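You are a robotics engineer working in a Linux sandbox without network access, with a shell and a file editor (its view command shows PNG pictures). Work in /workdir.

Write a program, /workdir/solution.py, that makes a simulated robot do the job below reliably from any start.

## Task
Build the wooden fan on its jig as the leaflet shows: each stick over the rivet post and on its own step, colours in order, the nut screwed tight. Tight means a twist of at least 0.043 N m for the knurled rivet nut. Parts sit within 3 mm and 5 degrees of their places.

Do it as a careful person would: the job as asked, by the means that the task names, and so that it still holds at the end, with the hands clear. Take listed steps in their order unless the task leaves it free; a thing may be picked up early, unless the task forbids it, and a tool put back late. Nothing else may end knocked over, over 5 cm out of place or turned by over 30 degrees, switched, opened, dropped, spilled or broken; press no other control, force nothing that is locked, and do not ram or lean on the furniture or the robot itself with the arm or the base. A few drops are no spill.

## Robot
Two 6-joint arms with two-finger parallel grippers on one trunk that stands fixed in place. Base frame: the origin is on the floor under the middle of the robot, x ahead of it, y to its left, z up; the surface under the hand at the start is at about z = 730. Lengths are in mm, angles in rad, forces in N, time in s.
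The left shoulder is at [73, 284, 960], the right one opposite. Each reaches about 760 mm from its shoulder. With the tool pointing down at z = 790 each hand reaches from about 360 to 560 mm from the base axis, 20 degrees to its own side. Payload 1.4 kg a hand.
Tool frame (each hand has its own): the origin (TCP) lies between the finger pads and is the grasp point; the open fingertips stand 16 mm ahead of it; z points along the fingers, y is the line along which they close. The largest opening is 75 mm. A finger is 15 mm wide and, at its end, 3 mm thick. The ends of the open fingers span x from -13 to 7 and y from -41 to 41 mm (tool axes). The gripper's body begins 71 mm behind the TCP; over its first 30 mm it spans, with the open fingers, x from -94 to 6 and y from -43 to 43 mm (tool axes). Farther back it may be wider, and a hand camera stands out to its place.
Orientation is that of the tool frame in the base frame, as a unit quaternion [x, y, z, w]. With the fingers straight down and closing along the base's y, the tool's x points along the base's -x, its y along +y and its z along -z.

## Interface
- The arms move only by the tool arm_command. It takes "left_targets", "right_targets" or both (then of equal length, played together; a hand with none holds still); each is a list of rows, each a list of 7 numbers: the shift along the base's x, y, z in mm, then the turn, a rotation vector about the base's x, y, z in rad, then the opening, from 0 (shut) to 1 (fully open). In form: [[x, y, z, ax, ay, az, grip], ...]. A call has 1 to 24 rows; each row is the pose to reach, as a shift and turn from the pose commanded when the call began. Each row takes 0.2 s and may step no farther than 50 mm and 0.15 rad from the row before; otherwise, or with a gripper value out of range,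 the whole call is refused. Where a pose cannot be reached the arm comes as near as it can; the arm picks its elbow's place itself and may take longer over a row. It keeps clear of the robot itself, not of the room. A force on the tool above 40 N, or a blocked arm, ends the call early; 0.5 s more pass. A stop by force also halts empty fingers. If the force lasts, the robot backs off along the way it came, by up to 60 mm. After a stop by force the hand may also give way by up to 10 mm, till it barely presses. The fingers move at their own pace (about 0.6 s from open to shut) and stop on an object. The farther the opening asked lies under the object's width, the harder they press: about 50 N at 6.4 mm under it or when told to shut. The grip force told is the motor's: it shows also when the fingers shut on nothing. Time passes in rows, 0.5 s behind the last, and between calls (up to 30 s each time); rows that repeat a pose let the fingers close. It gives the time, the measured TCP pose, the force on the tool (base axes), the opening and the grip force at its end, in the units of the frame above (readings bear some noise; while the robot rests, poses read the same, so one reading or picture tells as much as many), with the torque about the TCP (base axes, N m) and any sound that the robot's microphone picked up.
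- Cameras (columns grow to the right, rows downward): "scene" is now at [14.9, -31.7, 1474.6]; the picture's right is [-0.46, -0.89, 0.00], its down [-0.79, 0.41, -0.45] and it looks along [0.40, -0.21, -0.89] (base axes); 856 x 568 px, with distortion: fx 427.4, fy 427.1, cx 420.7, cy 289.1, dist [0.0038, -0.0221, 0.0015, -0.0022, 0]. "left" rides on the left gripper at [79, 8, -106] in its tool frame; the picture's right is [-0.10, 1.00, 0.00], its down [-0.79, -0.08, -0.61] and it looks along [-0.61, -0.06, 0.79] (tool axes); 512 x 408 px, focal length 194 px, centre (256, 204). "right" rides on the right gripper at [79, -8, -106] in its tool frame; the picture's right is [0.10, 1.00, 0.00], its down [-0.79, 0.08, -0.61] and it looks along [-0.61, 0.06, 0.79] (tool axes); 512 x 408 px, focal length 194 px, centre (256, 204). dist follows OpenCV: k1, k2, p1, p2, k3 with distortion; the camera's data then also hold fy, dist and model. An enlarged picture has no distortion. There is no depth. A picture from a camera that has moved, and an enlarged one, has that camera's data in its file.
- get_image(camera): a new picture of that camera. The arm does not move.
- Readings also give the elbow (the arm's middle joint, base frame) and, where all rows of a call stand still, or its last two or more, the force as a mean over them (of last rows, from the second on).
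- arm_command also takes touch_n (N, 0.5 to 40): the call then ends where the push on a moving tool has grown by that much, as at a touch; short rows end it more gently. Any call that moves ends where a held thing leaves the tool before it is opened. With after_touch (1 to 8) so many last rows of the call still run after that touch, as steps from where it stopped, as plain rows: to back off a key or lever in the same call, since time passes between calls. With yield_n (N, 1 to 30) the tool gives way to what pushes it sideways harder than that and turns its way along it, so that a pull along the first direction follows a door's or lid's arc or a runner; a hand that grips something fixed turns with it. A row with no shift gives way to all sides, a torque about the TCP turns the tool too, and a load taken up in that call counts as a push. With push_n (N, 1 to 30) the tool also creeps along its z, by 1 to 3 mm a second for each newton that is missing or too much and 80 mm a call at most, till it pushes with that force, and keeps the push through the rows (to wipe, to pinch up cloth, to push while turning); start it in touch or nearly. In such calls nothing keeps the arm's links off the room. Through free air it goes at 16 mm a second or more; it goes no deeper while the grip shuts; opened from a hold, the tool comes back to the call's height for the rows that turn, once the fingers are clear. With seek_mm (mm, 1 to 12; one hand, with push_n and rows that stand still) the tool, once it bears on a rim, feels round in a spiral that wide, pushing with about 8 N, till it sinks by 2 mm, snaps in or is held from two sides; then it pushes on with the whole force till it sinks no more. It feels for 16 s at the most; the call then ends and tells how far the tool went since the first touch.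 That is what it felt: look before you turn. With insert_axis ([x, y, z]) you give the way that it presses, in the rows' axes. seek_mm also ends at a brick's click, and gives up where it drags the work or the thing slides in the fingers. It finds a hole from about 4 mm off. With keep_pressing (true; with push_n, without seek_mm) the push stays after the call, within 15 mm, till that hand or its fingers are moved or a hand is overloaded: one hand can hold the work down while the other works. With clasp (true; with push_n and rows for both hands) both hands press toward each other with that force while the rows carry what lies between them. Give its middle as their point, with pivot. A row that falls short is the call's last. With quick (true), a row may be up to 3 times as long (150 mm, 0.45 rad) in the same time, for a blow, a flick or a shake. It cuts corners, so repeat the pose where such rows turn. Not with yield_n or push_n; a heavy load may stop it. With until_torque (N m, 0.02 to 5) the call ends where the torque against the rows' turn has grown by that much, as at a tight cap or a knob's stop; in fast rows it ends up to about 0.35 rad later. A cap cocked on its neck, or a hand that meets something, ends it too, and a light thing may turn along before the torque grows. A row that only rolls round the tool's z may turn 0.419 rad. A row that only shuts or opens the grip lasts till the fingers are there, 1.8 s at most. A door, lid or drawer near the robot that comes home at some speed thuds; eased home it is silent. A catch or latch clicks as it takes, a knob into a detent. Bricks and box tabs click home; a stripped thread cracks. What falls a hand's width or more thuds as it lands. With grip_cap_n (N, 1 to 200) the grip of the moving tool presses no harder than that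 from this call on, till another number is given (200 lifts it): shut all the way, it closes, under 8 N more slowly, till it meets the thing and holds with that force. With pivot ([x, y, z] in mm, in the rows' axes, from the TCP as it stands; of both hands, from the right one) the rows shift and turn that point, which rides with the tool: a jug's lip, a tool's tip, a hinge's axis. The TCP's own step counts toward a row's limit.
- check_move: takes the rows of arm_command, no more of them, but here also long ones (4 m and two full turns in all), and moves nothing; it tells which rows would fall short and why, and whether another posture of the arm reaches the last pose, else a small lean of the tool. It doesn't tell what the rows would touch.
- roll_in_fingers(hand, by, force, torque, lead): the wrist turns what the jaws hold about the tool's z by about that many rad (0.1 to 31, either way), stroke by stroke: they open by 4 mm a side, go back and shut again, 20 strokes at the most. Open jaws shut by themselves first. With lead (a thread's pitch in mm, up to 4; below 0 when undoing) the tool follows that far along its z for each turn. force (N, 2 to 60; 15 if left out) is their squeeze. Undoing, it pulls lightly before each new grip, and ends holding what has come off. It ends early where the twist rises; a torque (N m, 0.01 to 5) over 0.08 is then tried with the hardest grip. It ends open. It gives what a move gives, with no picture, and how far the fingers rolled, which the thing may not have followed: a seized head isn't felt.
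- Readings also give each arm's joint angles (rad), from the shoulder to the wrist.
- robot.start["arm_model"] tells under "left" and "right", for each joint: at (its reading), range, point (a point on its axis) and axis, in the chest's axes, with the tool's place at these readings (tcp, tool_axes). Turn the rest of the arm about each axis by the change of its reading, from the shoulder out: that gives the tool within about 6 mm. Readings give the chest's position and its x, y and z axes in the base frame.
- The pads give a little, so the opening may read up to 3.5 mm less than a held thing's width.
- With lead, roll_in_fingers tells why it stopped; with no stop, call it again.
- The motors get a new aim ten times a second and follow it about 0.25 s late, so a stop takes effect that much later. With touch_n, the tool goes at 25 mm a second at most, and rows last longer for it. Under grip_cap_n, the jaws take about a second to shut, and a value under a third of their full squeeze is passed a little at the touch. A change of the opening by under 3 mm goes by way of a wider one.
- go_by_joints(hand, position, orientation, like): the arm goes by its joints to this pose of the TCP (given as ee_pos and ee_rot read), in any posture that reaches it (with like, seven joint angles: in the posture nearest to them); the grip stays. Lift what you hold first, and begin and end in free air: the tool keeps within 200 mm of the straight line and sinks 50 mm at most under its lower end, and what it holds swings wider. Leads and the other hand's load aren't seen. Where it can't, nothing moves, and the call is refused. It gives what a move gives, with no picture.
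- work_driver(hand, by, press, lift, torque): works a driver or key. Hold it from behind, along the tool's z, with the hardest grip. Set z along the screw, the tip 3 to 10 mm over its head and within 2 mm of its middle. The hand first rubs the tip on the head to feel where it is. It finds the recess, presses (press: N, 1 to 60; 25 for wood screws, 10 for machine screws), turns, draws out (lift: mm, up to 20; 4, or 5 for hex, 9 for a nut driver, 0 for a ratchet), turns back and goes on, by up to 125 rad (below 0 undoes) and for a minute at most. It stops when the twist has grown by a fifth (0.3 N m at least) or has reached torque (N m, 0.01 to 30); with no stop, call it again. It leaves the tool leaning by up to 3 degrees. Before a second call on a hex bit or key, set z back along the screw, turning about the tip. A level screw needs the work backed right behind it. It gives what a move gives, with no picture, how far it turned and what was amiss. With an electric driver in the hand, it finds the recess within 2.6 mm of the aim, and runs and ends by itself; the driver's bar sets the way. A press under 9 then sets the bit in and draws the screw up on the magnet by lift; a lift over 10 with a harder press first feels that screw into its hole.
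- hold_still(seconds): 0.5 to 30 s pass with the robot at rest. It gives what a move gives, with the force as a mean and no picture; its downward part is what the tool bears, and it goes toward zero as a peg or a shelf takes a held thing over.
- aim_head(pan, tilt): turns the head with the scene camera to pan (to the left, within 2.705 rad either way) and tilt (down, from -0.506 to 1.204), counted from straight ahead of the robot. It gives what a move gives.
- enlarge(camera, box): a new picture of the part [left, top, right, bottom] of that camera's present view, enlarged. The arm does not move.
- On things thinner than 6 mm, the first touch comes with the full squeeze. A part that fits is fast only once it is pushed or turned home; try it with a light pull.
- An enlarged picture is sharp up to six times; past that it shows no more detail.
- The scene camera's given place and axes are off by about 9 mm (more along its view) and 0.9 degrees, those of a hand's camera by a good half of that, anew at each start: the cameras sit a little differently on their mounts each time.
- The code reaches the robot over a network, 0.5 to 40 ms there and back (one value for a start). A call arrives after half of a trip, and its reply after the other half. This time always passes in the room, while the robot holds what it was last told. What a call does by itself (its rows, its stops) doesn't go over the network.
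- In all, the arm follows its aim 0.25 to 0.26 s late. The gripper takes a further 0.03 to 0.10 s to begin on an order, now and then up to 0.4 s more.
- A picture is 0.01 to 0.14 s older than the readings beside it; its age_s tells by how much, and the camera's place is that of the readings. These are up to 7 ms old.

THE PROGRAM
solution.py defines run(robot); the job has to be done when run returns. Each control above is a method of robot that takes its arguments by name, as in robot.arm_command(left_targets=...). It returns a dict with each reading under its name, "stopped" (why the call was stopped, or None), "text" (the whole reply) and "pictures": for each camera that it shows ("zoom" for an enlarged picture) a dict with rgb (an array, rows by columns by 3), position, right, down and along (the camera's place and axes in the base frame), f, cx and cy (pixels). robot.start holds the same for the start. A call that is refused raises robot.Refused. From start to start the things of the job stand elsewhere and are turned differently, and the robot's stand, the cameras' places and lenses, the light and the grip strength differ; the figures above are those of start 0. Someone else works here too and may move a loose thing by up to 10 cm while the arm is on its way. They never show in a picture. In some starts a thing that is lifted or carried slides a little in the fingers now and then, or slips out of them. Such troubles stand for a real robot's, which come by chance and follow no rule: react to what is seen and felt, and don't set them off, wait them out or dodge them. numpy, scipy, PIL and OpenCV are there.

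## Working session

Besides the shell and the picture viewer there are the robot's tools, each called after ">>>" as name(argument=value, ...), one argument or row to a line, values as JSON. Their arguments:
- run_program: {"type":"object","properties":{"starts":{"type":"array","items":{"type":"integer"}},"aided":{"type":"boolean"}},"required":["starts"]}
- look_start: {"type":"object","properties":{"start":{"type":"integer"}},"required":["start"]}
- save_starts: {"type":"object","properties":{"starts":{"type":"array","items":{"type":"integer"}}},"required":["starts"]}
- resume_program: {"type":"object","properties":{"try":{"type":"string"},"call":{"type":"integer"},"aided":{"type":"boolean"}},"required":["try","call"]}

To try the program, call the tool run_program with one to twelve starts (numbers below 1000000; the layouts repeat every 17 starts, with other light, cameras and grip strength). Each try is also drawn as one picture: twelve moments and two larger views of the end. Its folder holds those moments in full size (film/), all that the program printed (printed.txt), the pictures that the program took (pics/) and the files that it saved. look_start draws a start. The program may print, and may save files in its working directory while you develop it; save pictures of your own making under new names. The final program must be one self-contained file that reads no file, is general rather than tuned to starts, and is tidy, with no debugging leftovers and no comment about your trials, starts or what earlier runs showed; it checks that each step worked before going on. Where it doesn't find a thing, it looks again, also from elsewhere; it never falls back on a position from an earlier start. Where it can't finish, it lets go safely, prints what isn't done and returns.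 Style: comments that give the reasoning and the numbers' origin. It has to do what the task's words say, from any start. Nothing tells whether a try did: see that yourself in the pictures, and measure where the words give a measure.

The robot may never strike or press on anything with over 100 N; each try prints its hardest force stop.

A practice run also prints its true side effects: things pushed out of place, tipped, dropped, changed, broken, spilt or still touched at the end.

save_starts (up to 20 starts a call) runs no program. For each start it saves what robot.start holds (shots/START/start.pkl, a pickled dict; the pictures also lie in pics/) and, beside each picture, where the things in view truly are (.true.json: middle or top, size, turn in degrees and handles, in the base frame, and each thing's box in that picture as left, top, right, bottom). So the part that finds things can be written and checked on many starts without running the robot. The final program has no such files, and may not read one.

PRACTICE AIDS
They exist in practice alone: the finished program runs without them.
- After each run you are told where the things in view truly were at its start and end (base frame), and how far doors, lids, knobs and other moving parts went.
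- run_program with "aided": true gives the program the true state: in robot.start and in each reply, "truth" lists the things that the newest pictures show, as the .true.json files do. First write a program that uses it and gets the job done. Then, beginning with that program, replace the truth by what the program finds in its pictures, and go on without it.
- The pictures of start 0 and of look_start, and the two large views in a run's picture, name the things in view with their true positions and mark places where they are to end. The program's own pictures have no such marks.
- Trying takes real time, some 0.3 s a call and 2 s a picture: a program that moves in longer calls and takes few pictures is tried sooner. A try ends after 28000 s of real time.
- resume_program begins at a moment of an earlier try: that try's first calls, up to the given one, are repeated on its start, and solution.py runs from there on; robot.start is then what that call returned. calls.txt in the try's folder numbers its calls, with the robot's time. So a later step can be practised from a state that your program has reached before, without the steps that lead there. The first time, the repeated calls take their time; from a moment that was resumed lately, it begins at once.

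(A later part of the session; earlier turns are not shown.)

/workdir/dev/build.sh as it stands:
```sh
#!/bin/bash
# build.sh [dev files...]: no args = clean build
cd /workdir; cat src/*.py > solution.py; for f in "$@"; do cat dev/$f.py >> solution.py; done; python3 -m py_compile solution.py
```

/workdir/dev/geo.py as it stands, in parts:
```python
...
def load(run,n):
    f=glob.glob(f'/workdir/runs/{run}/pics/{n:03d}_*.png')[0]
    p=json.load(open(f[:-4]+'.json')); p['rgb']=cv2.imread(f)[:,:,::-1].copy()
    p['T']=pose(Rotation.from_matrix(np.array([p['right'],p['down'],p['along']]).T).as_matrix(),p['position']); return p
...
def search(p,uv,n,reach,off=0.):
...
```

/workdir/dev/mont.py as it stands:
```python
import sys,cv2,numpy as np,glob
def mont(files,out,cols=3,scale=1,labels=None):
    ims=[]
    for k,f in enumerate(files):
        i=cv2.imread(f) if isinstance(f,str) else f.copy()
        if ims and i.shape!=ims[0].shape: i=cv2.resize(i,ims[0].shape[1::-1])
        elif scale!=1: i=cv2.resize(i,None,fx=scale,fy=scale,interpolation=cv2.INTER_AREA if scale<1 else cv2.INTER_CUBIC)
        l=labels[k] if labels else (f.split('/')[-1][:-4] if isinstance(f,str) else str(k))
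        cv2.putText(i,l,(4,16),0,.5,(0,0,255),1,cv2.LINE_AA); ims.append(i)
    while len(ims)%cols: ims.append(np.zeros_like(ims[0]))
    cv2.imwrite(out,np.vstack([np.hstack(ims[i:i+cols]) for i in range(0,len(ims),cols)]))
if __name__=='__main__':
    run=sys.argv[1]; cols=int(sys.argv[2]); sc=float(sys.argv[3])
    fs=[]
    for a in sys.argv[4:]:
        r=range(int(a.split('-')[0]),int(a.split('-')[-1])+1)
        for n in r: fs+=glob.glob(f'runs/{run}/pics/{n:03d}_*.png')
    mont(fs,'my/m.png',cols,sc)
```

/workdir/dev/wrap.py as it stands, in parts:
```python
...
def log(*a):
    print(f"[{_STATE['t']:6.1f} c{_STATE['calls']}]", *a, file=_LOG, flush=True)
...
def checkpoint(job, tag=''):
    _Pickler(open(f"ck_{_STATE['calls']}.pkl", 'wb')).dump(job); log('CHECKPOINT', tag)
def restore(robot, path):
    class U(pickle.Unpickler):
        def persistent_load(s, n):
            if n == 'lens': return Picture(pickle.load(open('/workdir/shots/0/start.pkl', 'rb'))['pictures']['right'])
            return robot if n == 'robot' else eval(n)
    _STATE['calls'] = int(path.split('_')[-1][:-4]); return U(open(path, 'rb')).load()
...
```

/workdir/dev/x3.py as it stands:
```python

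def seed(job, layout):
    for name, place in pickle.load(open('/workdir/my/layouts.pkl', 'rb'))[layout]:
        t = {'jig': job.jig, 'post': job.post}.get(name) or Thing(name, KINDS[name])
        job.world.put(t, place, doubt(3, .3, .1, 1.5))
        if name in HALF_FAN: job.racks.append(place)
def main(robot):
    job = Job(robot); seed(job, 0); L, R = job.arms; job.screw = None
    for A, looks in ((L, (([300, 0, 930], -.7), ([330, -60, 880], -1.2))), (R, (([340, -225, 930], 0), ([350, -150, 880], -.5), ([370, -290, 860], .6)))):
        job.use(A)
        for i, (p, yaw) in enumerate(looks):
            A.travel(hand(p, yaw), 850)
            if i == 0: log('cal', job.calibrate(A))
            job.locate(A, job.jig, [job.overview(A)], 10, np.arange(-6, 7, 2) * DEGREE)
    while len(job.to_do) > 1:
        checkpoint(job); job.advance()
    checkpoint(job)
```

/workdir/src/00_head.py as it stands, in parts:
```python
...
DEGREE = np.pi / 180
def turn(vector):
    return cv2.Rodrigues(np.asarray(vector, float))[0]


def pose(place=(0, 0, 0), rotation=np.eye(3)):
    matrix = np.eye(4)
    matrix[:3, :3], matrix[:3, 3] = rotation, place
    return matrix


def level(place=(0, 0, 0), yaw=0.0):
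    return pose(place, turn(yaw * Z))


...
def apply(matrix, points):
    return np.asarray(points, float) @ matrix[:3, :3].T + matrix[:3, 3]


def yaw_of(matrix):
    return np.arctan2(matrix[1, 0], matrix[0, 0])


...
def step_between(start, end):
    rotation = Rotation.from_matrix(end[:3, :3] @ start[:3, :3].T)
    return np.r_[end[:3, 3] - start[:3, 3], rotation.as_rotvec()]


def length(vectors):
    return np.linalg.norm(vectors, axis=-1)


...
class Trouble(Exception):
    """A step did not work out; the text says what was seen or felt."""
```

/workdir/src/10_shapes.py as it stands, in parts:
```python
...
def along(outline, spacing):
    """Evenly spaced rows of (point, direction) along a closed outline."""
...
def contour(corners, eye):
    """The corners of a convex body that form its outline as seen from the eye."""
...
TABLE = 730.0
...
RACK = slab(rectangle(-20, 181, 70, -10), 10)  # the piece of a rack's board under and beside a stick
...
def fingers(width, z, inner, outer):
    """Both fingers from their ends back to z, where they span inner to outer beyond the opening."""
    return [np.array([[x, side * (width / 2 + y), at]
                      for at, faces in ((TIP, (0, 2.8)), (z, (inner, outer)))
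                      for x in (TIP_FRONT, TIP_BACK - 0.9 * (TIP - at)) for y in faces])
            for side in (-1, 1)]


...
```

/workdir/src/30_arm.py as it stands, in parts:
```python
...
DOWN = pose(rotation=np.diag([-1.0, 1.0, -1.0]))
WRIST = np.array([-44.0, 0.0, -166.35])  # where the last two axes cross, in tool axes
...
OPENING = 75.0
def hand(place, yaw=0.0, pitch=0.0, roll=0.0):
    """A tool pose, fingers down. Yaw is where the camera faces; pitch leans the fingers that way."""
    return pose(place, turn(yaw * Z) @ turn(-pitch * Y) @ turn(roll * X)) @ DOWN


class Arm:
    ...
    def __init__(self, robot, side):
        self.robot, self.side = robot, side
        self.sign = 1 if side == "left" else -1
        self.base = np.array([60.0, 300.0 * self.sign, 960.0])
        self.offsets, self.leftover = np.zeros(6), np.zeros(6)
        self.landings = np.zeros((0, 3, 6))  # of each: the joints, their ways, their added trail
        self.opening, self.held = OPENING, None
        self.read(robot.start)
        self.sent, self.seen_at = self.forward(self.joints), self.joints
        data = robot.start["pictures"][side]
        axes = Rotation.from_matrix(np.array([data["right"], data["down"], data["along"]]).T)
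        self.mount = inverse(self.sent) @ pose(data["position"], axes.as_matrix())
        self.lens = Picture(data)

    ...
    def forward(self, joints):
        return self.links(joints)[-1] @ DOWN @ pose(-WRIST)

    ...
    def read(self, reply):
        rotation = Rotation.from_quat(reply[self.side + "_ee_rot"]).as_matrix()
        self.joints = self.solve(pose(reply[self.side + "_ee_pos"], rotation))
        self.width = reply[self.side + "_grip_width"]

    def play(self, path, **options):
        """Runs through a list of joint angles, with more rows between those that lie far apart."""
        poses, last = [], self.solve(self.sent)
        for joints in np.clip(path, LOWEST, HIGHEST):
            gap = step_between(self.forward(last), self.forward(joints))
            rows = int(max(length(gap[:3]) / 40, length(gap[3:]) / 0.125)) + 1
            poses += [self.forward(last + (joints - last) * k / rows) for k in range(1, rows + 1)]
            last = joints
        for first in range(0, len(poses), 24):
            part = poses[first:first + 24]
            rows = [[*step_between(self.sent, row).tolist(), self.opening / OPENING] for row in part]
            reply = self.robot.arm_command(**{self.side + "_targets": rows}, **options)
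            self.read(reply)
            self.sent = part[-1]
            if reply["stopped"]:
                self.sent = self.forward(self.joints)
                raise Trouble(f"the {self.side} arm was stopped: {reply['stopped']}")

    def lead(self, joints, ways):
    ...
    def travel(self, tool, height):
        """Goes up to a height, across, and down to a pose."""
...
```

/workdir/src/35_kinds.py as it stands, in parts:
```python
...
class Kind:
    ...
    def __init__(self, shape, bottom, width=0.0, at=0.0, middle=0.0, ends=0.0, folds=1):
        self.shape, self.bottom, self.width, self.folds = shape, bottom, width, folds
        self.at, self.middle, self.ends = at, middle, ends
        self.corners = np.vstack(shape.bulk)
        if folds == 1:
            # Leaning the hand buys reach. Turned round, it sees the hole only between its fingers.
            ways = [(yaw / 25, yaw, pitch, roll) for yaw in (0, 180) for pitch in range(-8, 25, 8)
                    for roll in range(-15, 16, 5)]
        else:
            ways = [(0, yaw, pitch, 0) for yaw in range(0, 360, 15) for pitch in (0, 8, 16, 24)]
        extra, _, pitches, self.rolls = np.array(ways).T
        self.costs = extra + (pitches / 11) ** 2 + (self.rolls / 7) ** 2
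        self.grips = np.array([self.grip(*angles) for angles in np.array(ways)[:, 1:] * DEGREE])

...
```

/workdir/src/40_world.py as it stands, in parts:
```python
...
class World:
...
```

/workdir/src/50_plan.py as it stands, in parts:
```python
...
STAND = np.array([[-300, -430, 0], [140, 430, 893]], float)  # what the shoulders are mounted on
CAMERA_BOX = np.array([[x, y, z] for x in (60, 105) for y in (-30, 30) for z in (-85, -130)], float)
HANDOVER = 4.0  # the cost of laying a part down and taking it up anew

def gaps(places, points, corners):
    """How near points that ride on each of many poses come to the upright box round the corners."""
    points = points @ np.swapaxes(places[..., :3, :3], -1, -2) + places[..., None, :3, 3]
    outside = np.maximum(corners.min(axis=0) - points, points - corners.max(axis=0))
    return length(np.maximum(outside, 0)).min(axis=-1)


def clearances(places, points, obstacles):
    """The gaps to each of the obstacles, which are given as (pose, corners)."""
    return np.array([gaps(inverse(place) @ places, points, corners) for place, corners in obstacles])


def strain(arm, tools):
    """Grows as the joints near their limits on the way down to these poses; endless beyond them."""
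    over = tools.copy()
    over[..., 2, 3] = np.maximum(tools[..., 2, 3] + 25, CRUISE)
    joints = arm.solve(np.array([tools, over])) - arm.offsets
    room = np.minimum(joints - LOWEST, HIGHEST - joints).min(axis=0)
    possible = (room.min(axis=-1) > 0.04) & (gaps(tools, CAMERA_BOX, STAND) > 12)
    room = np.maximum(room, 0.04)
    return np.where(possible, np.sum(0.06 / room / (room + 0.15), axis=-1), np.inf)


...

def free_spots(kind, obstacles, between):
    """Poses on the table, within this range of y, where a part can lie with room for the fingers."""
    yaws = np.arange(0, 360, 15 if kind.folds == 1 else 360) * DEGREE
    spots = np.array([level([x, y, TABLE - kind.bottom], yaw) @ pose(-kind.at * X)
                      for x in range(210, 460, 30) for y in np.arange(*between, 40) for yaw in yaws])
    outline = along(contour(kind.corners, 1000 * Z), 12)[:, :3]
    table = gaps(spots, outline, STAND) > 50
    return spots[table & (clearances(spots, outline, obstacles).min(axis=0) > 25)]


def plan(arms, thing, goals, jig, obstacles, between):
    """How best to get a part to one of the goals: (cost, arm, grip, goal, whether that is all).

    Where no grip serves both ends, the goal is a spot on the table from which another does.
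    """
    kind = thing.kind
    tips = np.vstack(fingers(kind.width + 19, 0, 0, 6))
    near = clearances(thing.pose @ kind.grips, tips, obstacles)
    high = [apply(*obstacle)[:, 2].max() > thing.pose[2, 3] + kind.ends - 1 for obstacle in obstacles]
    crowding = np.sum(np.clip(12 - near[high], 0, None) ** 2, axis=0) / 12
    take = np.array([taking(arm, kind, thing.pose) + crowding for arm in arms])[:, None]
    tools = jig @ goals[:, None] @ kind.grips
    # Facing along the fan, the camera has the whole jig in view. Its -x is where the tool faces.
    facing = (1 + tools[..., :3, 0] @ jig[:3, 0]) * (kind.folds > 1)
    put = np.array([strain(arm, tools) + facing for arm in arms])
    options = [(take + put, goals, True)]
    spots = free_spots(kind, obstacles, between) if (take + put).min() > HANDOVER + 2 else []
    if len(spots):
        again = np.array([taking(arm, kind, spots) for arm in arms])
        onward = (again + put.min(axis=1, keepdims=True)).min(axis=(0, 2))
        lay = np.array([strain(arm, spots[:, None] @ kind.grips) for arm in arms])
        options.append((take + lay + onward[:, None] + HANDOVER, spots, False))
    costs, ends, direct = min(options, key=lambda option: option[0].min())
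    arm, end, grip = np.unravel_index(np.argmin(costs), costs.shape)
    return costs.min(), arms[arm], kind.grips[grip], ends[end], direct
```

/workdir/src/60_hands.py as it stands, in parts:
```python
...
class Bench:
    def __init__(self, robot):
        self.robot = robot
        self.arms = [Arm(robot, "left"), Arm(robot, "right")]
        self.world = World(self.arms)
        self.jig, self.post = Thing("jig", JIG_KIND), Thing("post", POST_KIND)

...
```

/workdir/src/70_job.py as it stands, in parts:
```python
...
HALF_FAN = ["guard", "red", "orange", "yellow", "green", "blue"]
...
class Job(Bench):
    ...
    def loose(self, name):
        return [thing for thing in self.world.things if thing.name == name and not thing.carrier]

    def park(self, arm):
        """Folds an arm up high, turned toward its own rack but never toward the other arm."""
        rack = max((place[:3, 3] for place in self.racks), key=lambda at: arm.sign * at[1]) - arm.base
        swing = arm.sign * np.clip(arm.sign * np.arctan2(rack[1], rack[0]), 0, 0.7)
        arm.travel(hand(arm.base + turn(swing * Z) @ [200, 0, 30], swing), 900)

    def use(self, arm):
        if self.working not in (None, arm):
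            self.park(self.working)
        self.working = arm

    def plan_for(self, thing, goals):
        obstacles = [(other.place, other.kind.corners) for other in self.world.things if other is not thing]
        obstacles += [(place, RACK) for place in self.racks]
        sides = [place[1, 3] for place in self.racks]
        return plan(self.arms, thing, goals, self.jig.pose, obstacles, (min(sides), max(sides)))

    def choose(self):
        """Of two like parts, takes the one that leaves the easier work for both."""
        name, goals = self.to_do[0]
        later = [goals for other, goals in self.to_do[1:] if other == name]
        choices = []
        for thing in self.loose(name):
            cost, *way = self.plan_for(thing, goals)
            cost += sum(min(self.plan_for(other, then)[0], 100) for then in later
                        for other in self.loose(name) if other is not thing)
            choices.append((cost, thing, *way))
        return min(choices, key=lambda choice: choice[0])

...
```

View /workdir/my/m.png

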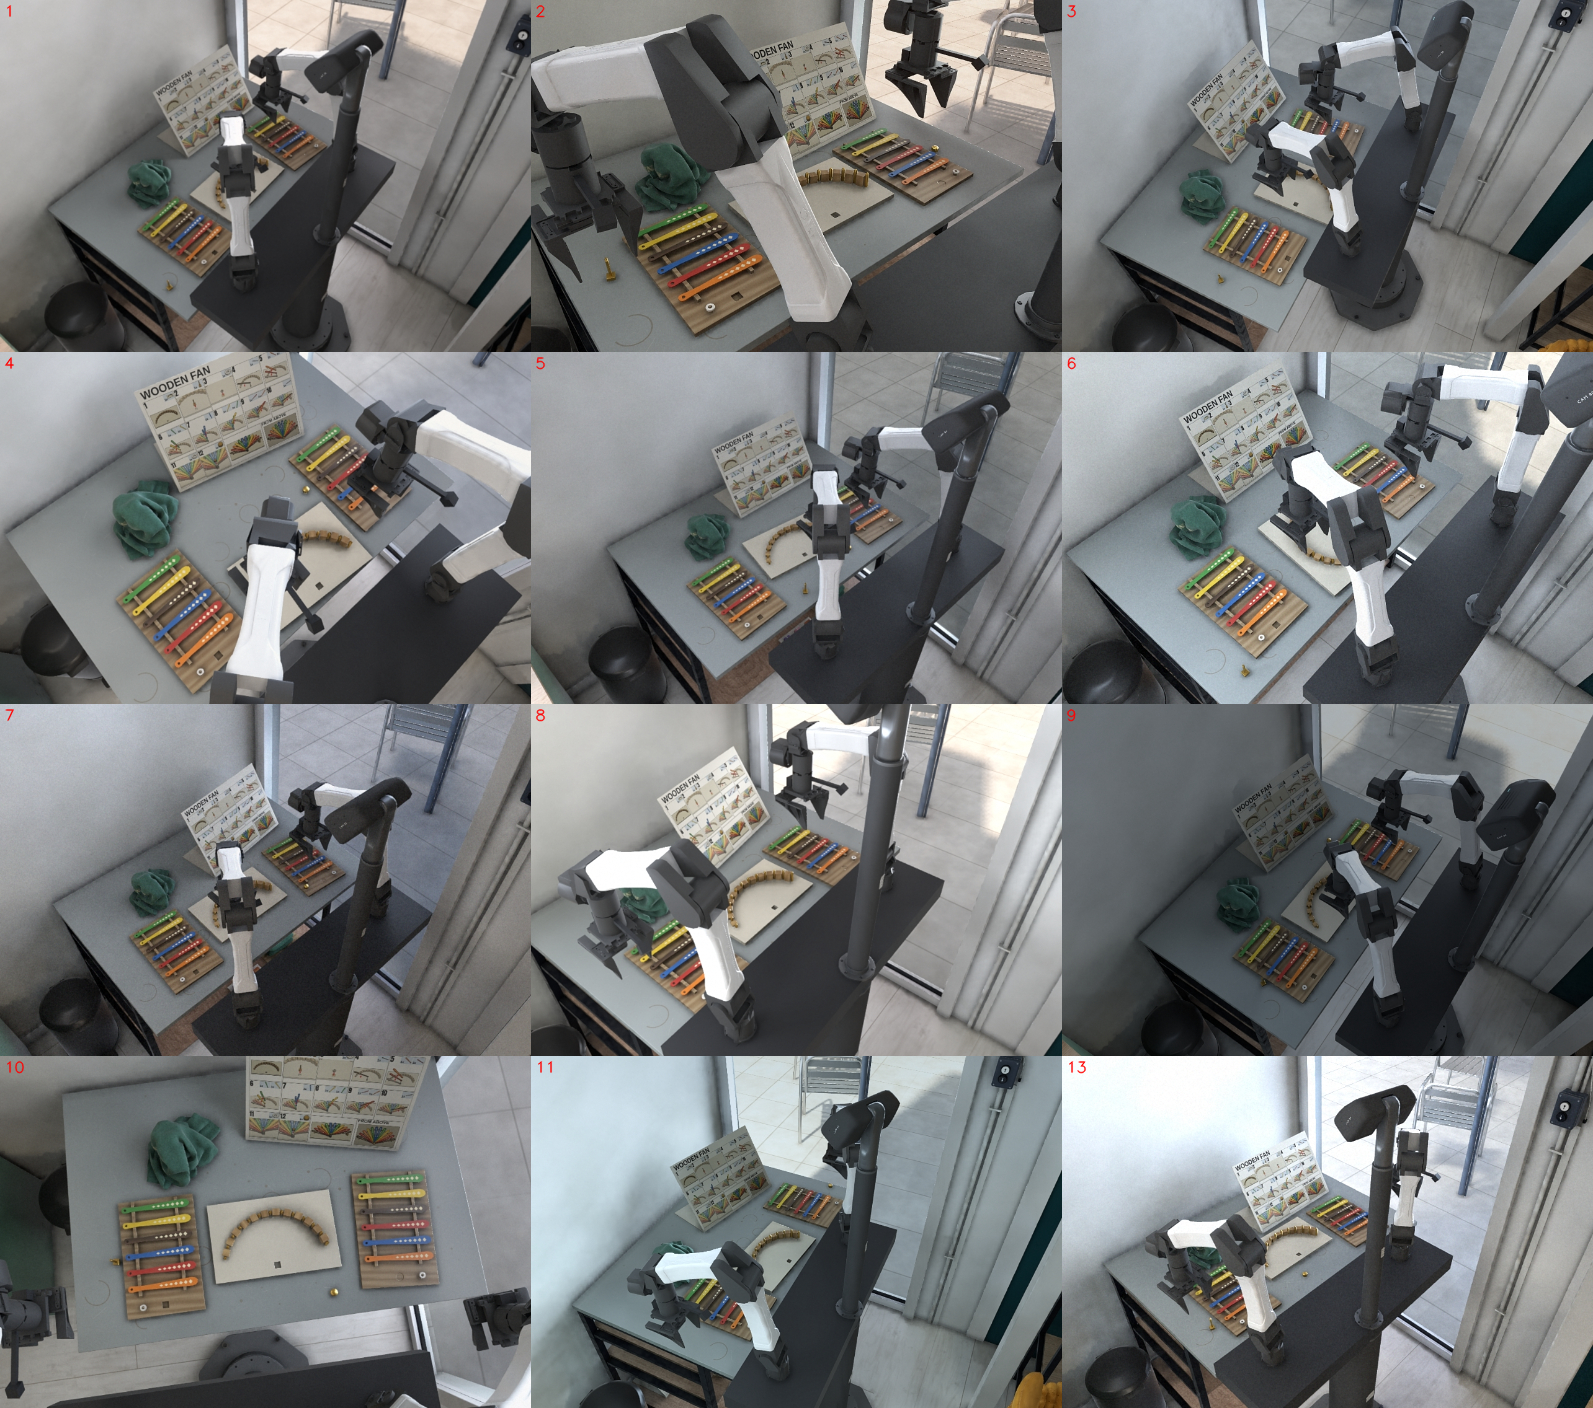

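```bash
cd /workdir && cat > dev/ed.py <<'E'
def sub(path, a, b, n=1):
    path='/workdir/'+path; s=open(path).read(); assert a in s, (path,a); open(path,'w').write(s.replace(a,b,n))
def between(path, a, b, new):
    path='/workdir/'+path; s=open(path).read(); i=s.index(a); j=s.index(b,i) if b else len(s); open(path,'w').write(s[:i]+new+s[j:])
E
python3 - <<'E'
import sys; sys.path.insert(0,'dev')
from ed import *
p='src/50_plan.py'
sub(p,'''    return np.where(possible, np.sum(0.06 / room / (room + 0.15), axis=-1), np.inf)
''','''    # Two hands with their cameras need some 280 mm between their wrists.
    apart = length((tools @ pose(WRIST))[..., :2, 3] - apply(arm.other.rest, WRIST)[:2])
    cost = np.sum(0.06 / room / (room + 0.15), axis=-1) + np.clip(280 - apart, 0, None) / 5
    return np.where(possible, cost, np.inf)
''')
between(p,'def free_spots','def plan','''def free_spots(kind, obstacles, table):
    """Poses on the known part of the table where a part can lie with room for the fingers."""
    (near, right), (far, left) = table
    yaws = np.arange(0, 360, 10 if kind.folds == 1 else 360) * DEGREE
    spots = np.array([level([x, y, TABLE - kind.bottom], yaw) @ pose(-kind.at * X)
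                      for x in np.arange(near, far, 15) for y in np.arange(right, left, 30)
                      for yaw in yaws])
    outline = along(contour(kind.corners, 1000 * Z), 12)[:, :3]
    for obstacle in obstacles:
        spots = spots[clearances(spots, outline, [obstacle])[0] > 20]
    points = (spots @ np.c_[outline, np.ones(len(outline))].T)[:, :2].transpose(0, 2, 1)
    return spots[np.all((points > table[0]) & (points < table[1]), axis=(1, 2))]


''')
sub(p,'obstacles, between):\n    """How best','obstacles, table):\n    """How best')
sub(p,'free_spots(kind, obstacles, between) if','free_spots(kind, obstacles, table) if')
p='src/70_job.py'
between(p,'    def park','    def use','''    def mark_out(self):
        """The table reaches at least as far as the things on it, and so does the free room.

        Each arm is to rest folded up high, and turned as far outward as that room allows.
        """
        self.racks = [thing.pose for thing in self.world.things if thing.name in HALF_FAN]
        corners = np.vstack([apply(*obstacle) for obstacle in self.obstacles()])[:, :2]
        self.table = corners.min(axis=0) - 15, corners.max(axis=0)
        for arm, edge in zip(self.arms, (self.table[1][1], self.table[0][1])):
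            # The folded hand stands 300 mm out from the swing axis.
            swing = arm.sign * np.arcsin(np.clip(arm.sign * (edge - arm.base[1]) / 300, 0, 0.85))
            arm.rest = hand(arm.base + turn(swing * Z) @ [200, 0, 30], swing)

''')
sub(p,"self.park(self.working)","self.working.travel(self.working.rest, 900)")
between(p,'    def plan_for','    def choose','''    def obstacles(self, but=None):
        return ([(thing.place, thing.kind.corners) for thing in self.world.things if thing is not but]
                + [(place, RACK) for place in self.racks])

    def plan_for(self, thing, goals):
        return plan(self.arms, thing, goals, self.jig.pose, self.obstacles(thing), self.table)

''')
sub('src/60_hands.py','''        self.world = World(self.arms)
''','''        self.arms[0].other, self.arms[1].other = self.arms[::-1]
        self.world = World(self.arms)
''')
p='src/30_arm.py'
sub(p,"self.opening, self.held = OPENING, None\n","self.opening, self.held, self.other = OPENING, None, None\n        self.rest = hand(self.base + [200, 0, 30])\n")
sub(p,'''            if reply["stopped"]:
                self.sent = self.forward(self.joints)
                raise Trouble(f"the {self.side} arm was stopped: {reply['stopped']}")
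''','''            if reply["stopped"] or "out of reach" in reply["text"]:
                self.sent = self.forward(self.joints)
                raise Trouble(f"the {self.side} arm fell short: {reply['stopped'] or 'out of reach'}")
''')
sub('dev/x3.py',"        if name in HALF_FAN: job.racks.append(place)\n","    job.mark_out()\n")
E
cat > my/p1.py <<'E'
import sys; sys.path.insert(0,'/workdir/dev')
from v import *
import time
class R: pass
exec(open('/workdir/dev/x3.py').read().split('def main')[0])
r=R(); r.start=pickle.load(open('/workdir/shots/0/start.pkl','rb'))
def desc(g): 
    y=abs(yaw_of(g@DOWN))>1; return ('R' if y else '')+('' if abs(g[2,2])>.9999 else f"({np.degrees(np.arcsin(g[0,2]))*(-1 if y else 1):.0f},{np.degrees(np.arcsin(g[2,1])):.0f})")
t0=time.time()
for s in (map(int,sys.argv[1:]) if sys.argv[1:] else range(17)):
    job=Job(r); seed(job,s); out=[]
    while job.loose(job.to_do[0][0]) and len(out)<30:
        cost,t,a,g,e,d=job.choose(); cost=job.plan_for(t,job.to_do[0][1])[0]
        out.append(f"{t.name[:2]}{a.side[0].upper()}{cost:.0f}{desc(g) if t.kind.folds==1 else ''}"+('' if d else f'>{e[0,3]:.0f},{e[1,3]:.0f},{yaw_of(e)/DEGREE:.0f}'))
        t.pose=e
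        if d: t.carrier=job.jig; job.to_do.pop(0)
        if len(job.to_do)==1: break
    print(s,' '.join(out))
print(time.time()-t0)
E
dev/build.sh wrap x3; python3 my/p1.py
```

```text
0 poR1 waL5>258,-79,0 waR0 guL7(8,0)>222,-134,-80 guR2 reL5(-8,-5) orL5(-8,-10) yeR1 grL8(8,0)>222,-134,-80 grR2 blL7(8,0)>222,-134,-80 blR2 blR0 grR1(0,5) yeL7(8,0)>222,-134,-80 yeR2 orR0 reR1 guR1 waR0
1 poL1 waR1 guR1 reL1 orL1 yeL1 grL1 blL1 blR1 grR1 yeR1 orR1 reR1 guL1(8,0) waL1
2 poL2 waR1 guL2 reL1 orL1 yeL4(8,0) grR4(8,10) blL2(8,-5) blR1(8,0) grL6(16,10) yeR2(0,5) orR1 reR1 guR1 waL1
3 poL1 waL1 guR4(8,10) reR4(0,10) orR3(-8,5) yeR3(-8,0) grL1 blL1 blR6>313,-53,0 blL1 grR6>313,-53,0 grL1 yeL1 orL2(-8,0) reL2(-8,0) guL5(-8,-5) waR5
4 poL2 waL1 guR1 reL2(-8,0) orL1 yeL1 grL2(8,0) blL1(0,-5) blR1 grR2(0,5) yeR1 orR1 reR1 guL3(16,0) waR1
5 poL1 waL1 guL1 reL1 orL1 yeL3(8,0) grL6(16,10) blL2(8,0) blR3(8,5) grR3(0,10) yeR2(0,5) orR2(0,5) reR1 guR2(-8,0) waR2
6 poL2 waR1 guR2(-8,0) reR1 orR1 yeR2 grR5(8,5) blR2(0,-5) blL3(-8,0) grL9(0,10)>270,289,80 grL2 yeL4 orL2(0,-5) reL3(8,-5) guL5(16,0) waL2
7 poL1 waR1 guL2 reL1 orL1 yeL4 grR4(8,10) blL2(8,-5) blR1(8,0) grL7(16,10) yeR2(0,5) orR1 reR1 guR1 waL1
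8 poR6 waR0 guR1 reL2 orL1 yeL1 grL2(0,-5) blL2(8,-5) blR1 grR1 yeR1 orR1 reR1 guL3(16,0) waL1
9 poL1 waR1 guL2 reL1 orL1 yeL4(8,0) grR3(8,5) blL2(8,-5) blR1(8,0) grL6(16,10) yeR1(0,5) orR1 reR1 guR1 waL1
10 poL6 waR1 guL4(-8,0) reL3(-8,-5) orL3(0,-10) yeL8(8,5)>308,-94,-80 yeR2 grR4(8,10) blL7(8,0)>308,-94,-80 blR2 blR1 grL10(8,10)>323,-94,-80 grR1 yeR2(0,5) orR1 reR1 guR1 waL6
11 poL5>200,-48,0 poR1 waL6 guR1 reL3(-8,0) orL3(0,-5) yeL5(8,-10) grR1(0,5) blL6(16,-10) blR0 grL7(24,-5) yeR1 orR1 reR1 guL9(24,10) waR1
12 poL3 waR0 guL5(-8,0) reL2 orL2(0,-5) yeL3(8,-5) grR2(0,5) blL4(16,-5) blR1 grL6(24,0) yeR1 orR1 reR1 guR1 waL3
13 poL6 waL5>282,-10,0 waR1 guL4(-8,-5) reL4(0,-10) orL6(0,-15) yeL6>280,-10,-60 yeR1 grL7(0,5)>280,-10,-60 grR1 blL6>280,-10,-60 blR1 blR1 grR2(0,5) yeR1 orR1 reR1 guR1 waR1
14 poL1 waR1 guL2(-8,0) reL1 orL1 yeL2 grL3(8,0) blL2(8,-5) blR1 grR2(0,5) yeR1 orR1 reR1 guR1 waL1
15 poR1 waR1 guR1(8,0) reL6(8,0)>242,-93,-70 reR1 orR1 yeL7(8,5)>242,-93,-70 yeR1 grL9(8,10)>242,-93,-70 grR1 blL6(8,0)>242,-93,-70 blR1 blR1 grR5(16,10) yeR3(8,5) orL6(8,0)>242,-93,-70 orR1 reR1 guL7(8,0)>242,-93,-70 guR1 waL5>269,-96,0 waR1
16 poL1 waR0 guR1 reR1 orL1 yeL1 grL2 blL1 blR1 grR1(0,5) yeR1 orR1 reL2(8,0) guL2(8,0) waL1
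93.66122770309448
```

>>> run_program(
  starts=[0,17],
)

```text
start 0: the program ran to its end; ended at 101 s after 52 calls; force stops 0; side effects: none; picture: runs/014_start0/film.png
truly, at the start (base frame, mm): fan jig middle [395.0, -225.0, 755.0], turned -90.0 degrees; rivet post middle [223.0, -229.0, 756.0], turned 2.0 degrees; pearl washer middle [255.0, 130.0, 750.0], turned -90.0 degrees; pearl washer middle [272.0, -588.0, 750.0], turned -86.0 degrees; fan guard stick middle [443.0, -520.0, 750.0], turned -86.0 degrees; red fan stick middle [347.0, 74.0, 749.0], turned -90.0 degrees; orange fan stick middle [318.0, -529.0, 749.0], turned -86.0 degrees; yellow fan stick middle [473.0, 74.0, 749.0], turned -90.0 degrees; green fan stick middle [527.0, -513.0, 749.0], turned -86.0 degrees; blue fan stick middle [389.0, 74.0, 749.0], turned -90.0 degrees; blue fan stick middle [360.0, -526.0, 749.0], turned -86.0 degrees; green fan stick middle [515.0, 74.0, 749.0], turned -90.0 degrees; yellow fan stick middle [485.0, -517.0, 749.0], turned -86.0 degrees; orange fan stick middle [305.0, 74.0, 749.0], turned -90.0 degrees; red fan stick middle [401.0, -523.0, 749.0], turned -86.0 degrees; fan guard stick middle [431.0, 74.0, 750.0], turned -90.0 degrees
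truly, at the end (base frame, mm): fan jig middle [395.0, -225.0, 755.0], turned -90.0 degrees; rivet post middle [317.0, -225.0, 760.0], turned -90.0 degrees; pearl washer middle [259.0, -78.0, 732.0], turned 1.0 degrees; fan guard stick middle [443.0, -520.0, 750.0], turned -86.0 degrees; red fan stick middle [347.0, 75.0, 749.0], turned -90.0 degrees; orange fan stick middle [318.0, -529.0, 749.0], turned -86.0 degrees; yellow fan stick middle [473.0, 75.0, 749.0], turned -90.0 degrees; green fan stick middle [527.0, -513.0, 749.0], turned -86.0 degrees; blue fan stick middle [389.0, 75.0, 749.0], turned -90.0 degrees; blue fan stick middle [360.0, -526.0, 749.0], turned -86.0 degrees; green fan stick middle [515.0, 75.0, 749.0], turned -90.0 degrees; yellow fan stick middle [485.0, -517.0, 749.0], turned -86.0 degrees; orange fan stick middle [305.0, 75.0, 749.0], turned -90.0 degrees; red fan stick middle [401.0, -523.0, 749.0], turned -86.0 degrees; fan guard stick middle [431.0, 75.0, 750.0], turned -90.0 degrees; knurled rivet nut middle [207.0, -411.0, 737.0], turned 161.0 degrees
    raise Trouble(f"the {self.side} arm fell short: {reply['stopped'] or 'out of reach'}")
<run_path>.Trouble: the right arm fell short: out of reach

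start 17: the program ran to its end; ended at 80 s after 46 calls; force stops 0; side effects: fn washer is still touched; picture: runs/014_start17/film.png
truly, at the start (base frame, mm): fan jig middle [395.0, -225.0, 755.0], turned -90.0 degrees; rivet post middle [223.0, -229.0, 756.0], turned 2.0 degrees; pearl washer middle [255.0, 130.0, 750.0], turned -90.0 degrees; pearl washer middle [272.0, -588.0, 750.0], turned -86.0 degrees; fan guard stick middle [443.0, -520.0, 750.0], turned -86.0 degrees; red fan stick middle [347.0, 74.0, 749.0], turned -90.0 degrees; orange fan stick middle [318.0, -529.0, 749.0], turned -86.0 degrees; yellow fan stick middle [473.0, 74.0, 749.0], turned -90.0 degrees; green fan stick middle [527.0, -513.0, 749.0], turned -86.0 degrees; blue fan stick middle [389.0, 74.0, 749.0], turned -90.0 degrees; blue fan stick middle [360.0, -526.0, 749.0], turned -86.0 degrees; green fan stick middle [515.0, 74.0, 749.0], turned -90.0 degrees; yellow fan stick middle [485.0, -517.0, 749.0], turned -86.0 degrees; orange fan stick middle [305.0, 74.0, 749.0], turned -90.0 degrees; red fan stick middle [401.0, -523.0, 749.0], turned -86.0 degrees; fan guard stick middle [431.0, 74.0, 750.0], turned -90.0 degrees
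truly, at the end (base frame, mm): fan jig middle [395.0, -225.0, 755.0], turned -90.0 degrees; rivet post middle [317.0, -225.0, 760.0], turned -90.0 degrees; pearl washer middle [255.0, -75.0, 739.0], turned -1.0 degrees; pearl washer middle [272.0, -588.0, 750.0], turned -86.0 degrees; fan guard stick middle [443.0, -520.0, 750.0], turned -86.0 degrees; red fan stick middle [347.0, 75.0, 749.0], turned -90.0 degrees; orange fan stick middle [318.0, -529.0, 749.0], turned -86.0 degrees; yellow fan stick middle [473.0, 75.0, 749.0], turned -90.0 degrees; green fan stick middle [527.0, -513.0, 749.0], turned -86.0 degrees; blue fan stick middle [389.0, 75.0, 749.0], turned -90.0 degrees; blue fan stick middle [360.0, -526.0, 749.0], turned -86.0 degrees; green fan stick middle [515.0, 75.0, 749.0], turned -90.0 degrees; yellow fan stick middle [485.0, -517.0, 749.0], turned -86.0 degrees; orange fan stick middle [305.0, 75.0, 749.0], turned -90.0 degrees; red fan stick middle [401.0, -523.0, 749.0], turned -86.0 degrees; fan guard stick middle [431.0, 75.0, 750.0], turned -90.0 degrees

    raise Trouble(f"the {self.side} arm fell short: {reply['stopped'] or 'out of reach'}")
<run_path>.Trouble: the left arm fell short: out of reach
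```

```bash
cd /workdir && for r in 014_start0 014_start17; do grep -v "learn\|fit\|^ \|^<" runs/$r/log.txt | cut -c1-230 | tail -17; echo; done
```

```text
[  51.8 c34] PLAN 15 5.6 washer [255.  130.  752.3] left [0. 0. 0.] [258.   -78.93 733.8 ] 0 False
[  56.1 c35] pick left washer 
[  63.9 c38]   settle miss(read) [-2.96  3.29 -1.57  0.62  0.82  0.56] dq [ 3.23  7.14  0.99  9.51 -3.14  6.54] [ 1  1  1 -1  1  1]
[  67.4 c40]   settle miss(read) [ 0.39 -0.53  0.23 -0.23 -0.26 -0.3 ] dq [-1.1  -3.82  4.03 -6.24  0.48 -4.1 ] [ 1  1  1 -1  1  1]
[  68.6 c42]   fingers 0 -> 13.3 49.5
[  69.5 c43] lay_down left 
[  78.4 c45]   settle miss(read) [ 1.4   0.18  5.75 -0.26  0.06 -0.06] dq [  3.99 -12.15  -1.98  10.94  -3.32  -5.03] [ 1  1  1 -1  1  1]
[  81.1 c46]   sink miss(read) [ 1.41  0.28 11.55 -0.26  0.06  0.06] F [-0.2, 1.5, 9.3]
[  81.1 c46] let_go left 
[  82.2 c47]   fingers 24.0 -> 24.2 0.1
[  84.4 c48] CHECKPOINT 
[  84.4 c48] PLAN 15 1.6 washer [258.   -78.93 733.8 ] right [  0.   0. 150.] [0.  0.  3.8] -150 True
[  88.7 c49] pick right washer 
[ 100.9 c52] CALL arm_command {} right hand out of reach, approached as far as the arm can: row 5 (row 5: the arm would meet the robot's body; short by 7.0 mm and 0.0 rad) | right joints allow a turn about the tool's z of: [4.014,
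[ 100.9 c52] TROUBLE the right arm fell short: out of reach
[ 100.9 c52] Traceback (most recent call last):


[  45.1 c30]   MISS [ 0.03 -0.76  0.23 -0.16  0.02 -0.03]
[  48.1 c31]   sink miss(read) [ 0.38 -0.12  0.75 -0.06 -0.11 -0.03] F [0.3, -1.0, 1.0]
[  48.1 c32]   MISS [ 0.6  -0.42 -9.28 -0.05 -0.07  0.05]
[  48.1 c32] let_go right  jig
[  49.1 c33]   fingers 13.8 -> 13.3 0.1
[  51.0 c34] CHECKPOINT 
[  51.0 c34] PLAN 15 5.6 washer [255.  130.  752.3] left [0. 0. 0.] [258.   -78.93 733.8 ] 0 False
[  55.4 c35] pick left washer 
[  63.1 c38]   settle miss(read) [-0.79  1.81 -0.05  0.3   0.05  0.07] dq [ 0.7  -1.1   3.69  1.82  2.95  0.53] [ 1  1  1 -1  1  1]
[  66.8 c40]   settle miss(read) [0.1  0.15 1.   0.04 0.38 0.09] dq [ 3.24  0.14 -6.26 11.22 -4.32 -1.61] [ 1  1  1 -1  1  1]
[  68.0 c42]   fingers 0 -> 13.3 50.6
[  68.9 c43] lay_down left 
[  77.8 c45]   settle miss(read) [0.52 0.26 6.8  0.1  0.01 0.16] dq [  1.13 -12.89  -5.7   20.07   0.83   1.75] [ 1  1  1 -1  1  1]
[  79.5 c46] CALL arm_command {} left hand out of reach, approached as far as the arm can: row 6 (row 6: the arm would meet the robot's body; short by 3.0 mm and 0.0 rad) | left joints allow a turn about the tool's z of: [3.142, 0
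[  79.5 c46] TROUBLE the left arm fell short: out of reach
[  79.5 c46] Traceback (most recent call last):
```

```bash
cd /workdir && cat > dev/x4.py <<'E'

def main(robot):
    import re
    job = Job(robot); L, A = job.arms; r = robot._r
    L.travel(hand([250, 400, 1000]), 1000); A.travel(hand([340, -200, 900]), 900)
    for y, yaws, pitch in ((-200, (0, 20, 40, 60, 80, 100, 120, 135), 0), (-200, (0, 40), 16), (-200, (0, 40), -8), (-380, (-40, -80, -120), 0)):
        for yaw in yaws:
            out = []
            for z in (746, 756, 766, 776, 790, 805, 820):
                xs = np.arange(290, 140, -7.)
                poses = [hand([340, y, z], yaw * DEGREE, pitch * DEGREE)] + [hand([x, y, z], yaw * DEGREE, pitch * DEGREE) for x in xs]
                t = r.check_move(right_targets=[[*step_between(A.sent, p).tolist(), .4] for p in poses])['text']
                m = re.search(r'row (\d+)', t); out.append((xs[int(m.group(1)) - 2] if m else 0, 'b' if 'body' in t[:200] else '?'))
            log(y, yaw, pitch, ' '.join(f'{a:.0f}{b}' for a, b in out))
    log(t)
E
dev/build.sh wrap x4
```

```text
(no output)
```

>>> run_program(
  starts=[0],
)

```text
start 0: the program ran to its end; ended at 10 s after 107 calls; force stops 0; side effects: none; picture: runs/015_start0/film.png
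truly, at the start (base frame, mm): fan jig middle [395.0, -225.0, 755.0], turned -90.0 degrees; rivet post middle [223.0, -229.0, 756.0], turned 2.0 degrees; pearl washer middle [255.0, 130.0, 750.0], turned -90.0 degrees; pearl washer middle [272.0, -588.0, 750.0], turned -86.0 degrees; fan guard stick middle [443.0, -520.0, 750.0], turned -86.0 degrees; red fan stick middle [347.0, 74.0, 749.0], turned -90.0 degrees; orange fan stick middle [318.0, -529.0, 749.0], turned -86.0 degrees; yellow fan stick middle [473.0, 74.0, 749.0], turned -90.0 degrees; green fan stick middle [527.0, -513.0, 749.0], turned -86.0 degrees; blue fan stick middle [389.0, 74.0, 749.0], turned -90.0 degrees; blue fan stick middle [360.0, -526.0, 749.0], turned -86.0 degrees; green fan stick middle [515.0, 74.0, 749.0], turned -90.0 degrees; yellow fan stick middle [485.0, -517.0, 749.0], turned -86.0 degrees; orange fan stick middle [305.0, 74.0, 749.0], turned -90.0 degrees; red fan stick middle [401.0, -523.0, 749.0], turned -86.0 degrees; fan guard stick middle [431.0, 74.0, 750.0], turned -90.0 degrees
truly, at the end (base frame, mm): fan jig middle [395.0, -225.0, 755.0], turned -90.0 degrees; rivet post middle [223.0, -229.0, 756.0], turned 2.0 degrees; pearl washer middle [255.0, 130.0, 750.0], turned -90.0 degrees; fan guard stick middle [443.0, -520.0, 750.0], turned -86.0 degrees; red fan stick middle [347.0, 74.0, 749.0], turned -90.0 degrees; orange fan stick middle [318.0, -529.0, 749.0], turned -86.0 degrees; yellow fan stick middle [473.0, 74.0, 749.0], turned -90.0 degrees; green fan stick middle [527.0, -513.0, 749.0], turned -86.0 degrees; blue fan stick middle [389.0, 74.0, 749.0], turned -90.0 degrees; blue fan stick middle [360.0, -526.0, 749.0], turned -86.0 degrees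; green fan stick middle [515.0, 74.0, 749.0], turned -90.0 degrees; yellow fan stick middle [485.0, -517.0, 749.0], turned -86.0 degrees; orange fan stick middle [305.0, 74.0, 749.0], turned -90.0 degrees; red fan stick middle [401.0, -523.0, 749.0], turned -86.0 degrees; fan guard stick middle [431.0, 74.0, 750.0], turned -90.0 degrees; knurled rivet nut middle [207.0, -411.0, 737.0], turned 161.0 degrees
```

```bash
cd /workdir && cut -c1-400 runs/015_start0/log.txt; ls runs/014_start0/film; python3 - <<'E'
import cv2,glob,sys
sys.path.insert(0,'dev')
from mont import mont
f=sorted(glob.glob('runs/014_start0/film/*'))
mont([f[9],f[-1]],'my/m.png',2,1)
E
```

```text
[   8.5 c2] -200 0 0 255b 192b 178b 171b 164b 164b 164b
[   8.5 c2] -200 20 0 248b 192b 185b 185b 185b 185b 185b
[   8.5 c2] -200 40 0 227b 206b 206b 206b 206b 199b 199b
[   8.5 c2] -200 60 0 213b 213b 213b 213b 213b 213b 206b
[   8.5 c2] -200 80 0 220b 220b 220b 220b 220b 220b 213b
[   8.5 c2] -200 100 0 234b 234b 234b 234b 234b 234b 220b
[   8.5 c2] -200 120 0 255b 255b 255b 255b 255b 255b 234b
[   8.5 c2] -200 135 0 269b 269b 269b 269b 269b 269b 234b
[   8.5 c2] -200 0 16 290b 290b 290b 276b 220b 199b 178b
[   8.5 c2] -200 40 16 255b 255b 255b 248b 213b 213b 206b
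[   8.5 c2] -200 0 -8 171b 164b 157b 164b 164b 164b 164b
[   8.5 c2] -200 40 -8 199b 199b 199b 199b 199b 199b 192b
[   8.5 c2] -380 -40 0 241b 199b 199b 199b 199b 199b 199b
[   8.5 c2] -380 -80 0 220b 220b 220b 220b 220b 220b 213b
[   8.5 c2] -380 -120 0 255b 255b 255b 255b 255b 255b 234b
[   8.5 c2] right hand would fall short: row 10, 11, 12, 13, 14, 15, 16, 17, 18, 19, 20, 21, 22, 23 (row 10: the arm would meet the robot's body; short by 7.0 mm and 0.0 rad; no clear posture reaches the last pose from here)
00_0s.png
01_9s.png
02_21s.png
03_28s.png
04_43s.png
05_49s.png
06_64s.png
07_70s.png
08_81s.png
09_89s.png
10_99s.png
11_101s.png
```

View /workdir/my/m.png

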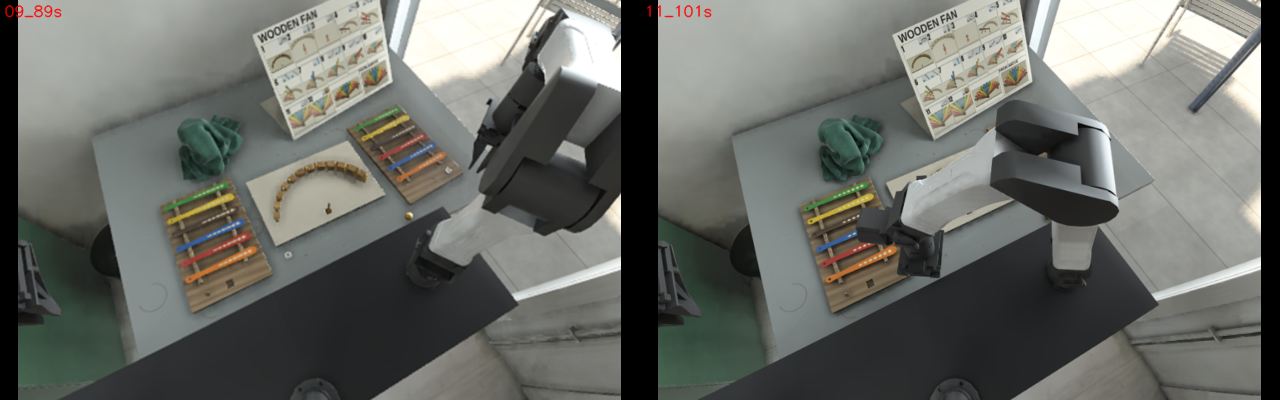

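```bash
cd /workdir && python3 - <<'E'
import sys; sys.path.insert(0,'dev')
from ed import *
p='src/50_plan.py'
between(p,'CAMERA_BOX =','HANDOVER','''# The corners of the palm and of the camera's bracket, from where check_move finds the stand.
HAND_CORNERS = np.array([[x, side * y, z] for side in (-1, 1) for x, y, z in (
    (-104, 82, -70), (25, 82, -70), (-104, 82, -130), (25, 82, -130), (56, 20, -128), (120, 25, -140))])
''')
sub(p,"gaps(tools, CAMERA_BOX, STAND) > 12","gaps(tools, HAND_CORNERS, STAND) > 10")
sub('src/35_kinds.py',"for pitch in (0, 8, 16, 24)]","for pitch in range(-16, 25, 8)]")
E
dev/build.sh wrap x3; python3 my/p1.py 0 4 11 15
```

```text
0 poR1 waL6>258,-79,0 waR1 guR1 reL5(-8,-5) orL5(-8,-10) yeR1 grR1(0,5) blR0 blL9(8,5)>258,-134,-90 blR3(-8,0) grL9(8,5)>258,-134,-90 grR2(-8,0) yeL9(8,5)>258,-134,-90 yeR2(-8,0) orR0 reR1 guL9(8,5)>258,-134,-90 guR3(-8,0) waR0
4 poL1 waR1 guR1 reL2(-8,0) orL1 yeL1 grR2(0,5) blL1(0,-5) blR1 grL3(8,0) yeR1 orR1 reR1 guL3(16,0) waL1
11 poL8 waL6 guR1 reL3(-8,0) orL3(0,-5) yeL5(8,-10) grL14R(-8,10) blL7(8,-15) blR0 grR1(0,5) yeR1 orR1 reR1 guL9(24,10) waR1
15 poR0 waR3 guR1(8,0) reL6(8,0)>242,-93,-70 reR1 orR1 yeL7(8,5)>242,-93,-70 yeR1 grL9(16,5)>263,-152,-80 grR1 blL6(8,0)>242,-93,-70 blR1 blR1 grR5(16,10) yeR3(8,5) orL6(8,0)>242,-93,-70 orR1 reR1 guL7(8,0)>242,-93,-70 guR1 waR1
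46.03989839553833
```

>>> run_program(
  starts=[0],
)

```text
start 0: the program ran to its end; ended at 25 s after 17 calls; force stops 0; side effects: none; picture: runs/016_start0/film.png
truly, at the start (base frame, mm): fan jig middle [395.0, -225.0, 755.0], turned -90.0 degrees; rivet post middle [223.0, -229.0, 756.0], turned 2.0 degrees; pearl washer middle [255.0, 130.0, 750.0], turned -90.0 degrees; pearl washer middle [272.0, -588.0, 750.0], turned -86.0 degrees; fan guard stick middle [443.0, -520.0, 750.0], turned -86.0 degrees; red fan stick middle [347.0, 74.0, 749.0], turned -90.0 degrees; orange fan stick middle [318.0, -529.0, 749.0], turned -86.0 degrees; yellow fan stick middle [473.0, 74.0, 749.0], turned -90.0 degrees; green fan stick middle [527.0, -513.0, 749.0], turned -86.0 degrees; blue fan stick middle [389.0, 74.0, 749.0], turned -90.0 degrees; blue fan stick middle [360.0, -526.0, 749.0], turned -86.0 degrees; green fan stick middle [515.0, 74.0, 749.0], turned -90.0 degrees; yellow fan stick middle [485.0, -517.0, 749.0], turned -86.0 degrees; orange fan stick middle [305.0, 74.0, 749.0], turned -90.0 degrees; red fan stick middle [401.0, -523.0, 749.0], turned -86.0 degrees; fan guard stick middle [431.0, 74.0, 750.0], turned -90.0 degrees
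truly, at the end (base frame, mm): fan jig middle [395.0, -225.0, 755.0], turned -90.0 degrees; rivet post middle [223.0, -229.0, 756.0], turned 2.0 degrees; pearl washer middle [255.0, 130.0, 750.0], turned -90.0 degrees; fan guard stick middle [443.0, -520.0, 750.0], turned -86.0 degrees; red fan stick middle [347.0, 74.0, 749.0], turned -90.0 degrees; orange fan stick middle [318.0, -529.0, 749.0], turned -86.0 degrees; yellow fan stick middle [473.0, 74.0, 749.0], turned -90.0 degrees; green fan stick middle [527.0, -513.0, 749.0], turned -86.0 degrees; blue fan stick middle [389.0, 74.0, 749.0], turned -90.0 degrees; blue fan stick middle [360.0, -526.0, 749.0], turned -86.0 degrees; green fan stick middle [515.0, 74.0, 749.0], turned -90.0 degrees; yellow fan stick middle [485.0, -517.0, 749.0], turned -86.0 degrees; orange fan stick middle [305.0, 74.0, 749.0], turned -90.0 degrees; red fan stick middle [401.0, -523.0, 749.0], turned -86.0 degrees; fan guard stick middle [431.0, 74.0, 750.0], turned -90.0 degrees; knurled rivet nut middle [207.0, -411.0, 737.0], turned 161.0 degrees
)
  File "solution.py", line 837, in pick
    raise Trouble(f"the {thing.name} is not where it was")
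<run_path>.Trouble: the post is not where it was
```

```bash
cd /workdir && grep -v "^ \|^<" runs/016_start0/log.txt | cut -c1-200 | tail -12; python3 dev/v.py 016_start0 3 1 f7-9
```

```text
[  18.8 c13]   fit6 JIG q=0.92 n=372 r=22 [-1.83 -4.98 -0.72 -0.18  0.03 -0.25] 0.14s
[  18.8 c13]     learn jig [ 310.36 -225.11  741.99] 0.6 off [-0.53  0.24 -0.47  2.22  0.73 -2.41] left [ 0.28  0.79  0.5   0.09  0.03 -0.13]
[  18.8 c13] CHECKPOINT 
[  18.8 c13] PLAN 16 0.6 post [ 223. -229.  730.] right [0. 0. 0.] [-0. -0. -8.] 0 True
[  18.8 c13] pick right post 
[  21.7 c15]   fit7 POST q=0.95 n=227 r=20 [-5.43  2.84  0.31  0.06  0.03  0.42] 0.13s
[  21.7 c15]     learn post [ 220.28 -227.51  730.01] 2.2 off [-0.87  0.48 -0.79  2.27  0.71 -2.3 ] left [ 0.92 -0.18 -0.34 -0.02 -0.   -0.03]
[  25.2 c16]   settle miss(read) [-2.02 -0.93 -0.71 -0.19  0.14  0.34] dq [ 2.13 -0.83  6.35 -2.09 -2.34  3.81] [ 1  1  1 -1  1  1]
[  25.2 c17]   fit8 POST q=0.07 n=226 r=8 [-1.91  0.67 -0.49  0.08  0.17 -0.02] 0.05s
[  25.2 c17] TROUBLE the post is not where it was
[  25.2 c17] Traceback (most recent call last):
Traceback (most recent call last):
  File "/workdir/dev/v.py", line 31, in <module>
    vs, sh, d = r.fit(n); ims.append(overlay(vs[0], sh, stepped(d['place'], d['step']), f"{d['name']} q={d['q']:.2f}")); lab.append(f"f{n} c{d['views'][0][0]}")
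                ~~~~~^^^
  File "/workdir/dev/v.py", line 18, in fit
    d = s.fits[n]; vs = []
        ~~~~~~^^^
IndexError: list index out of range
```

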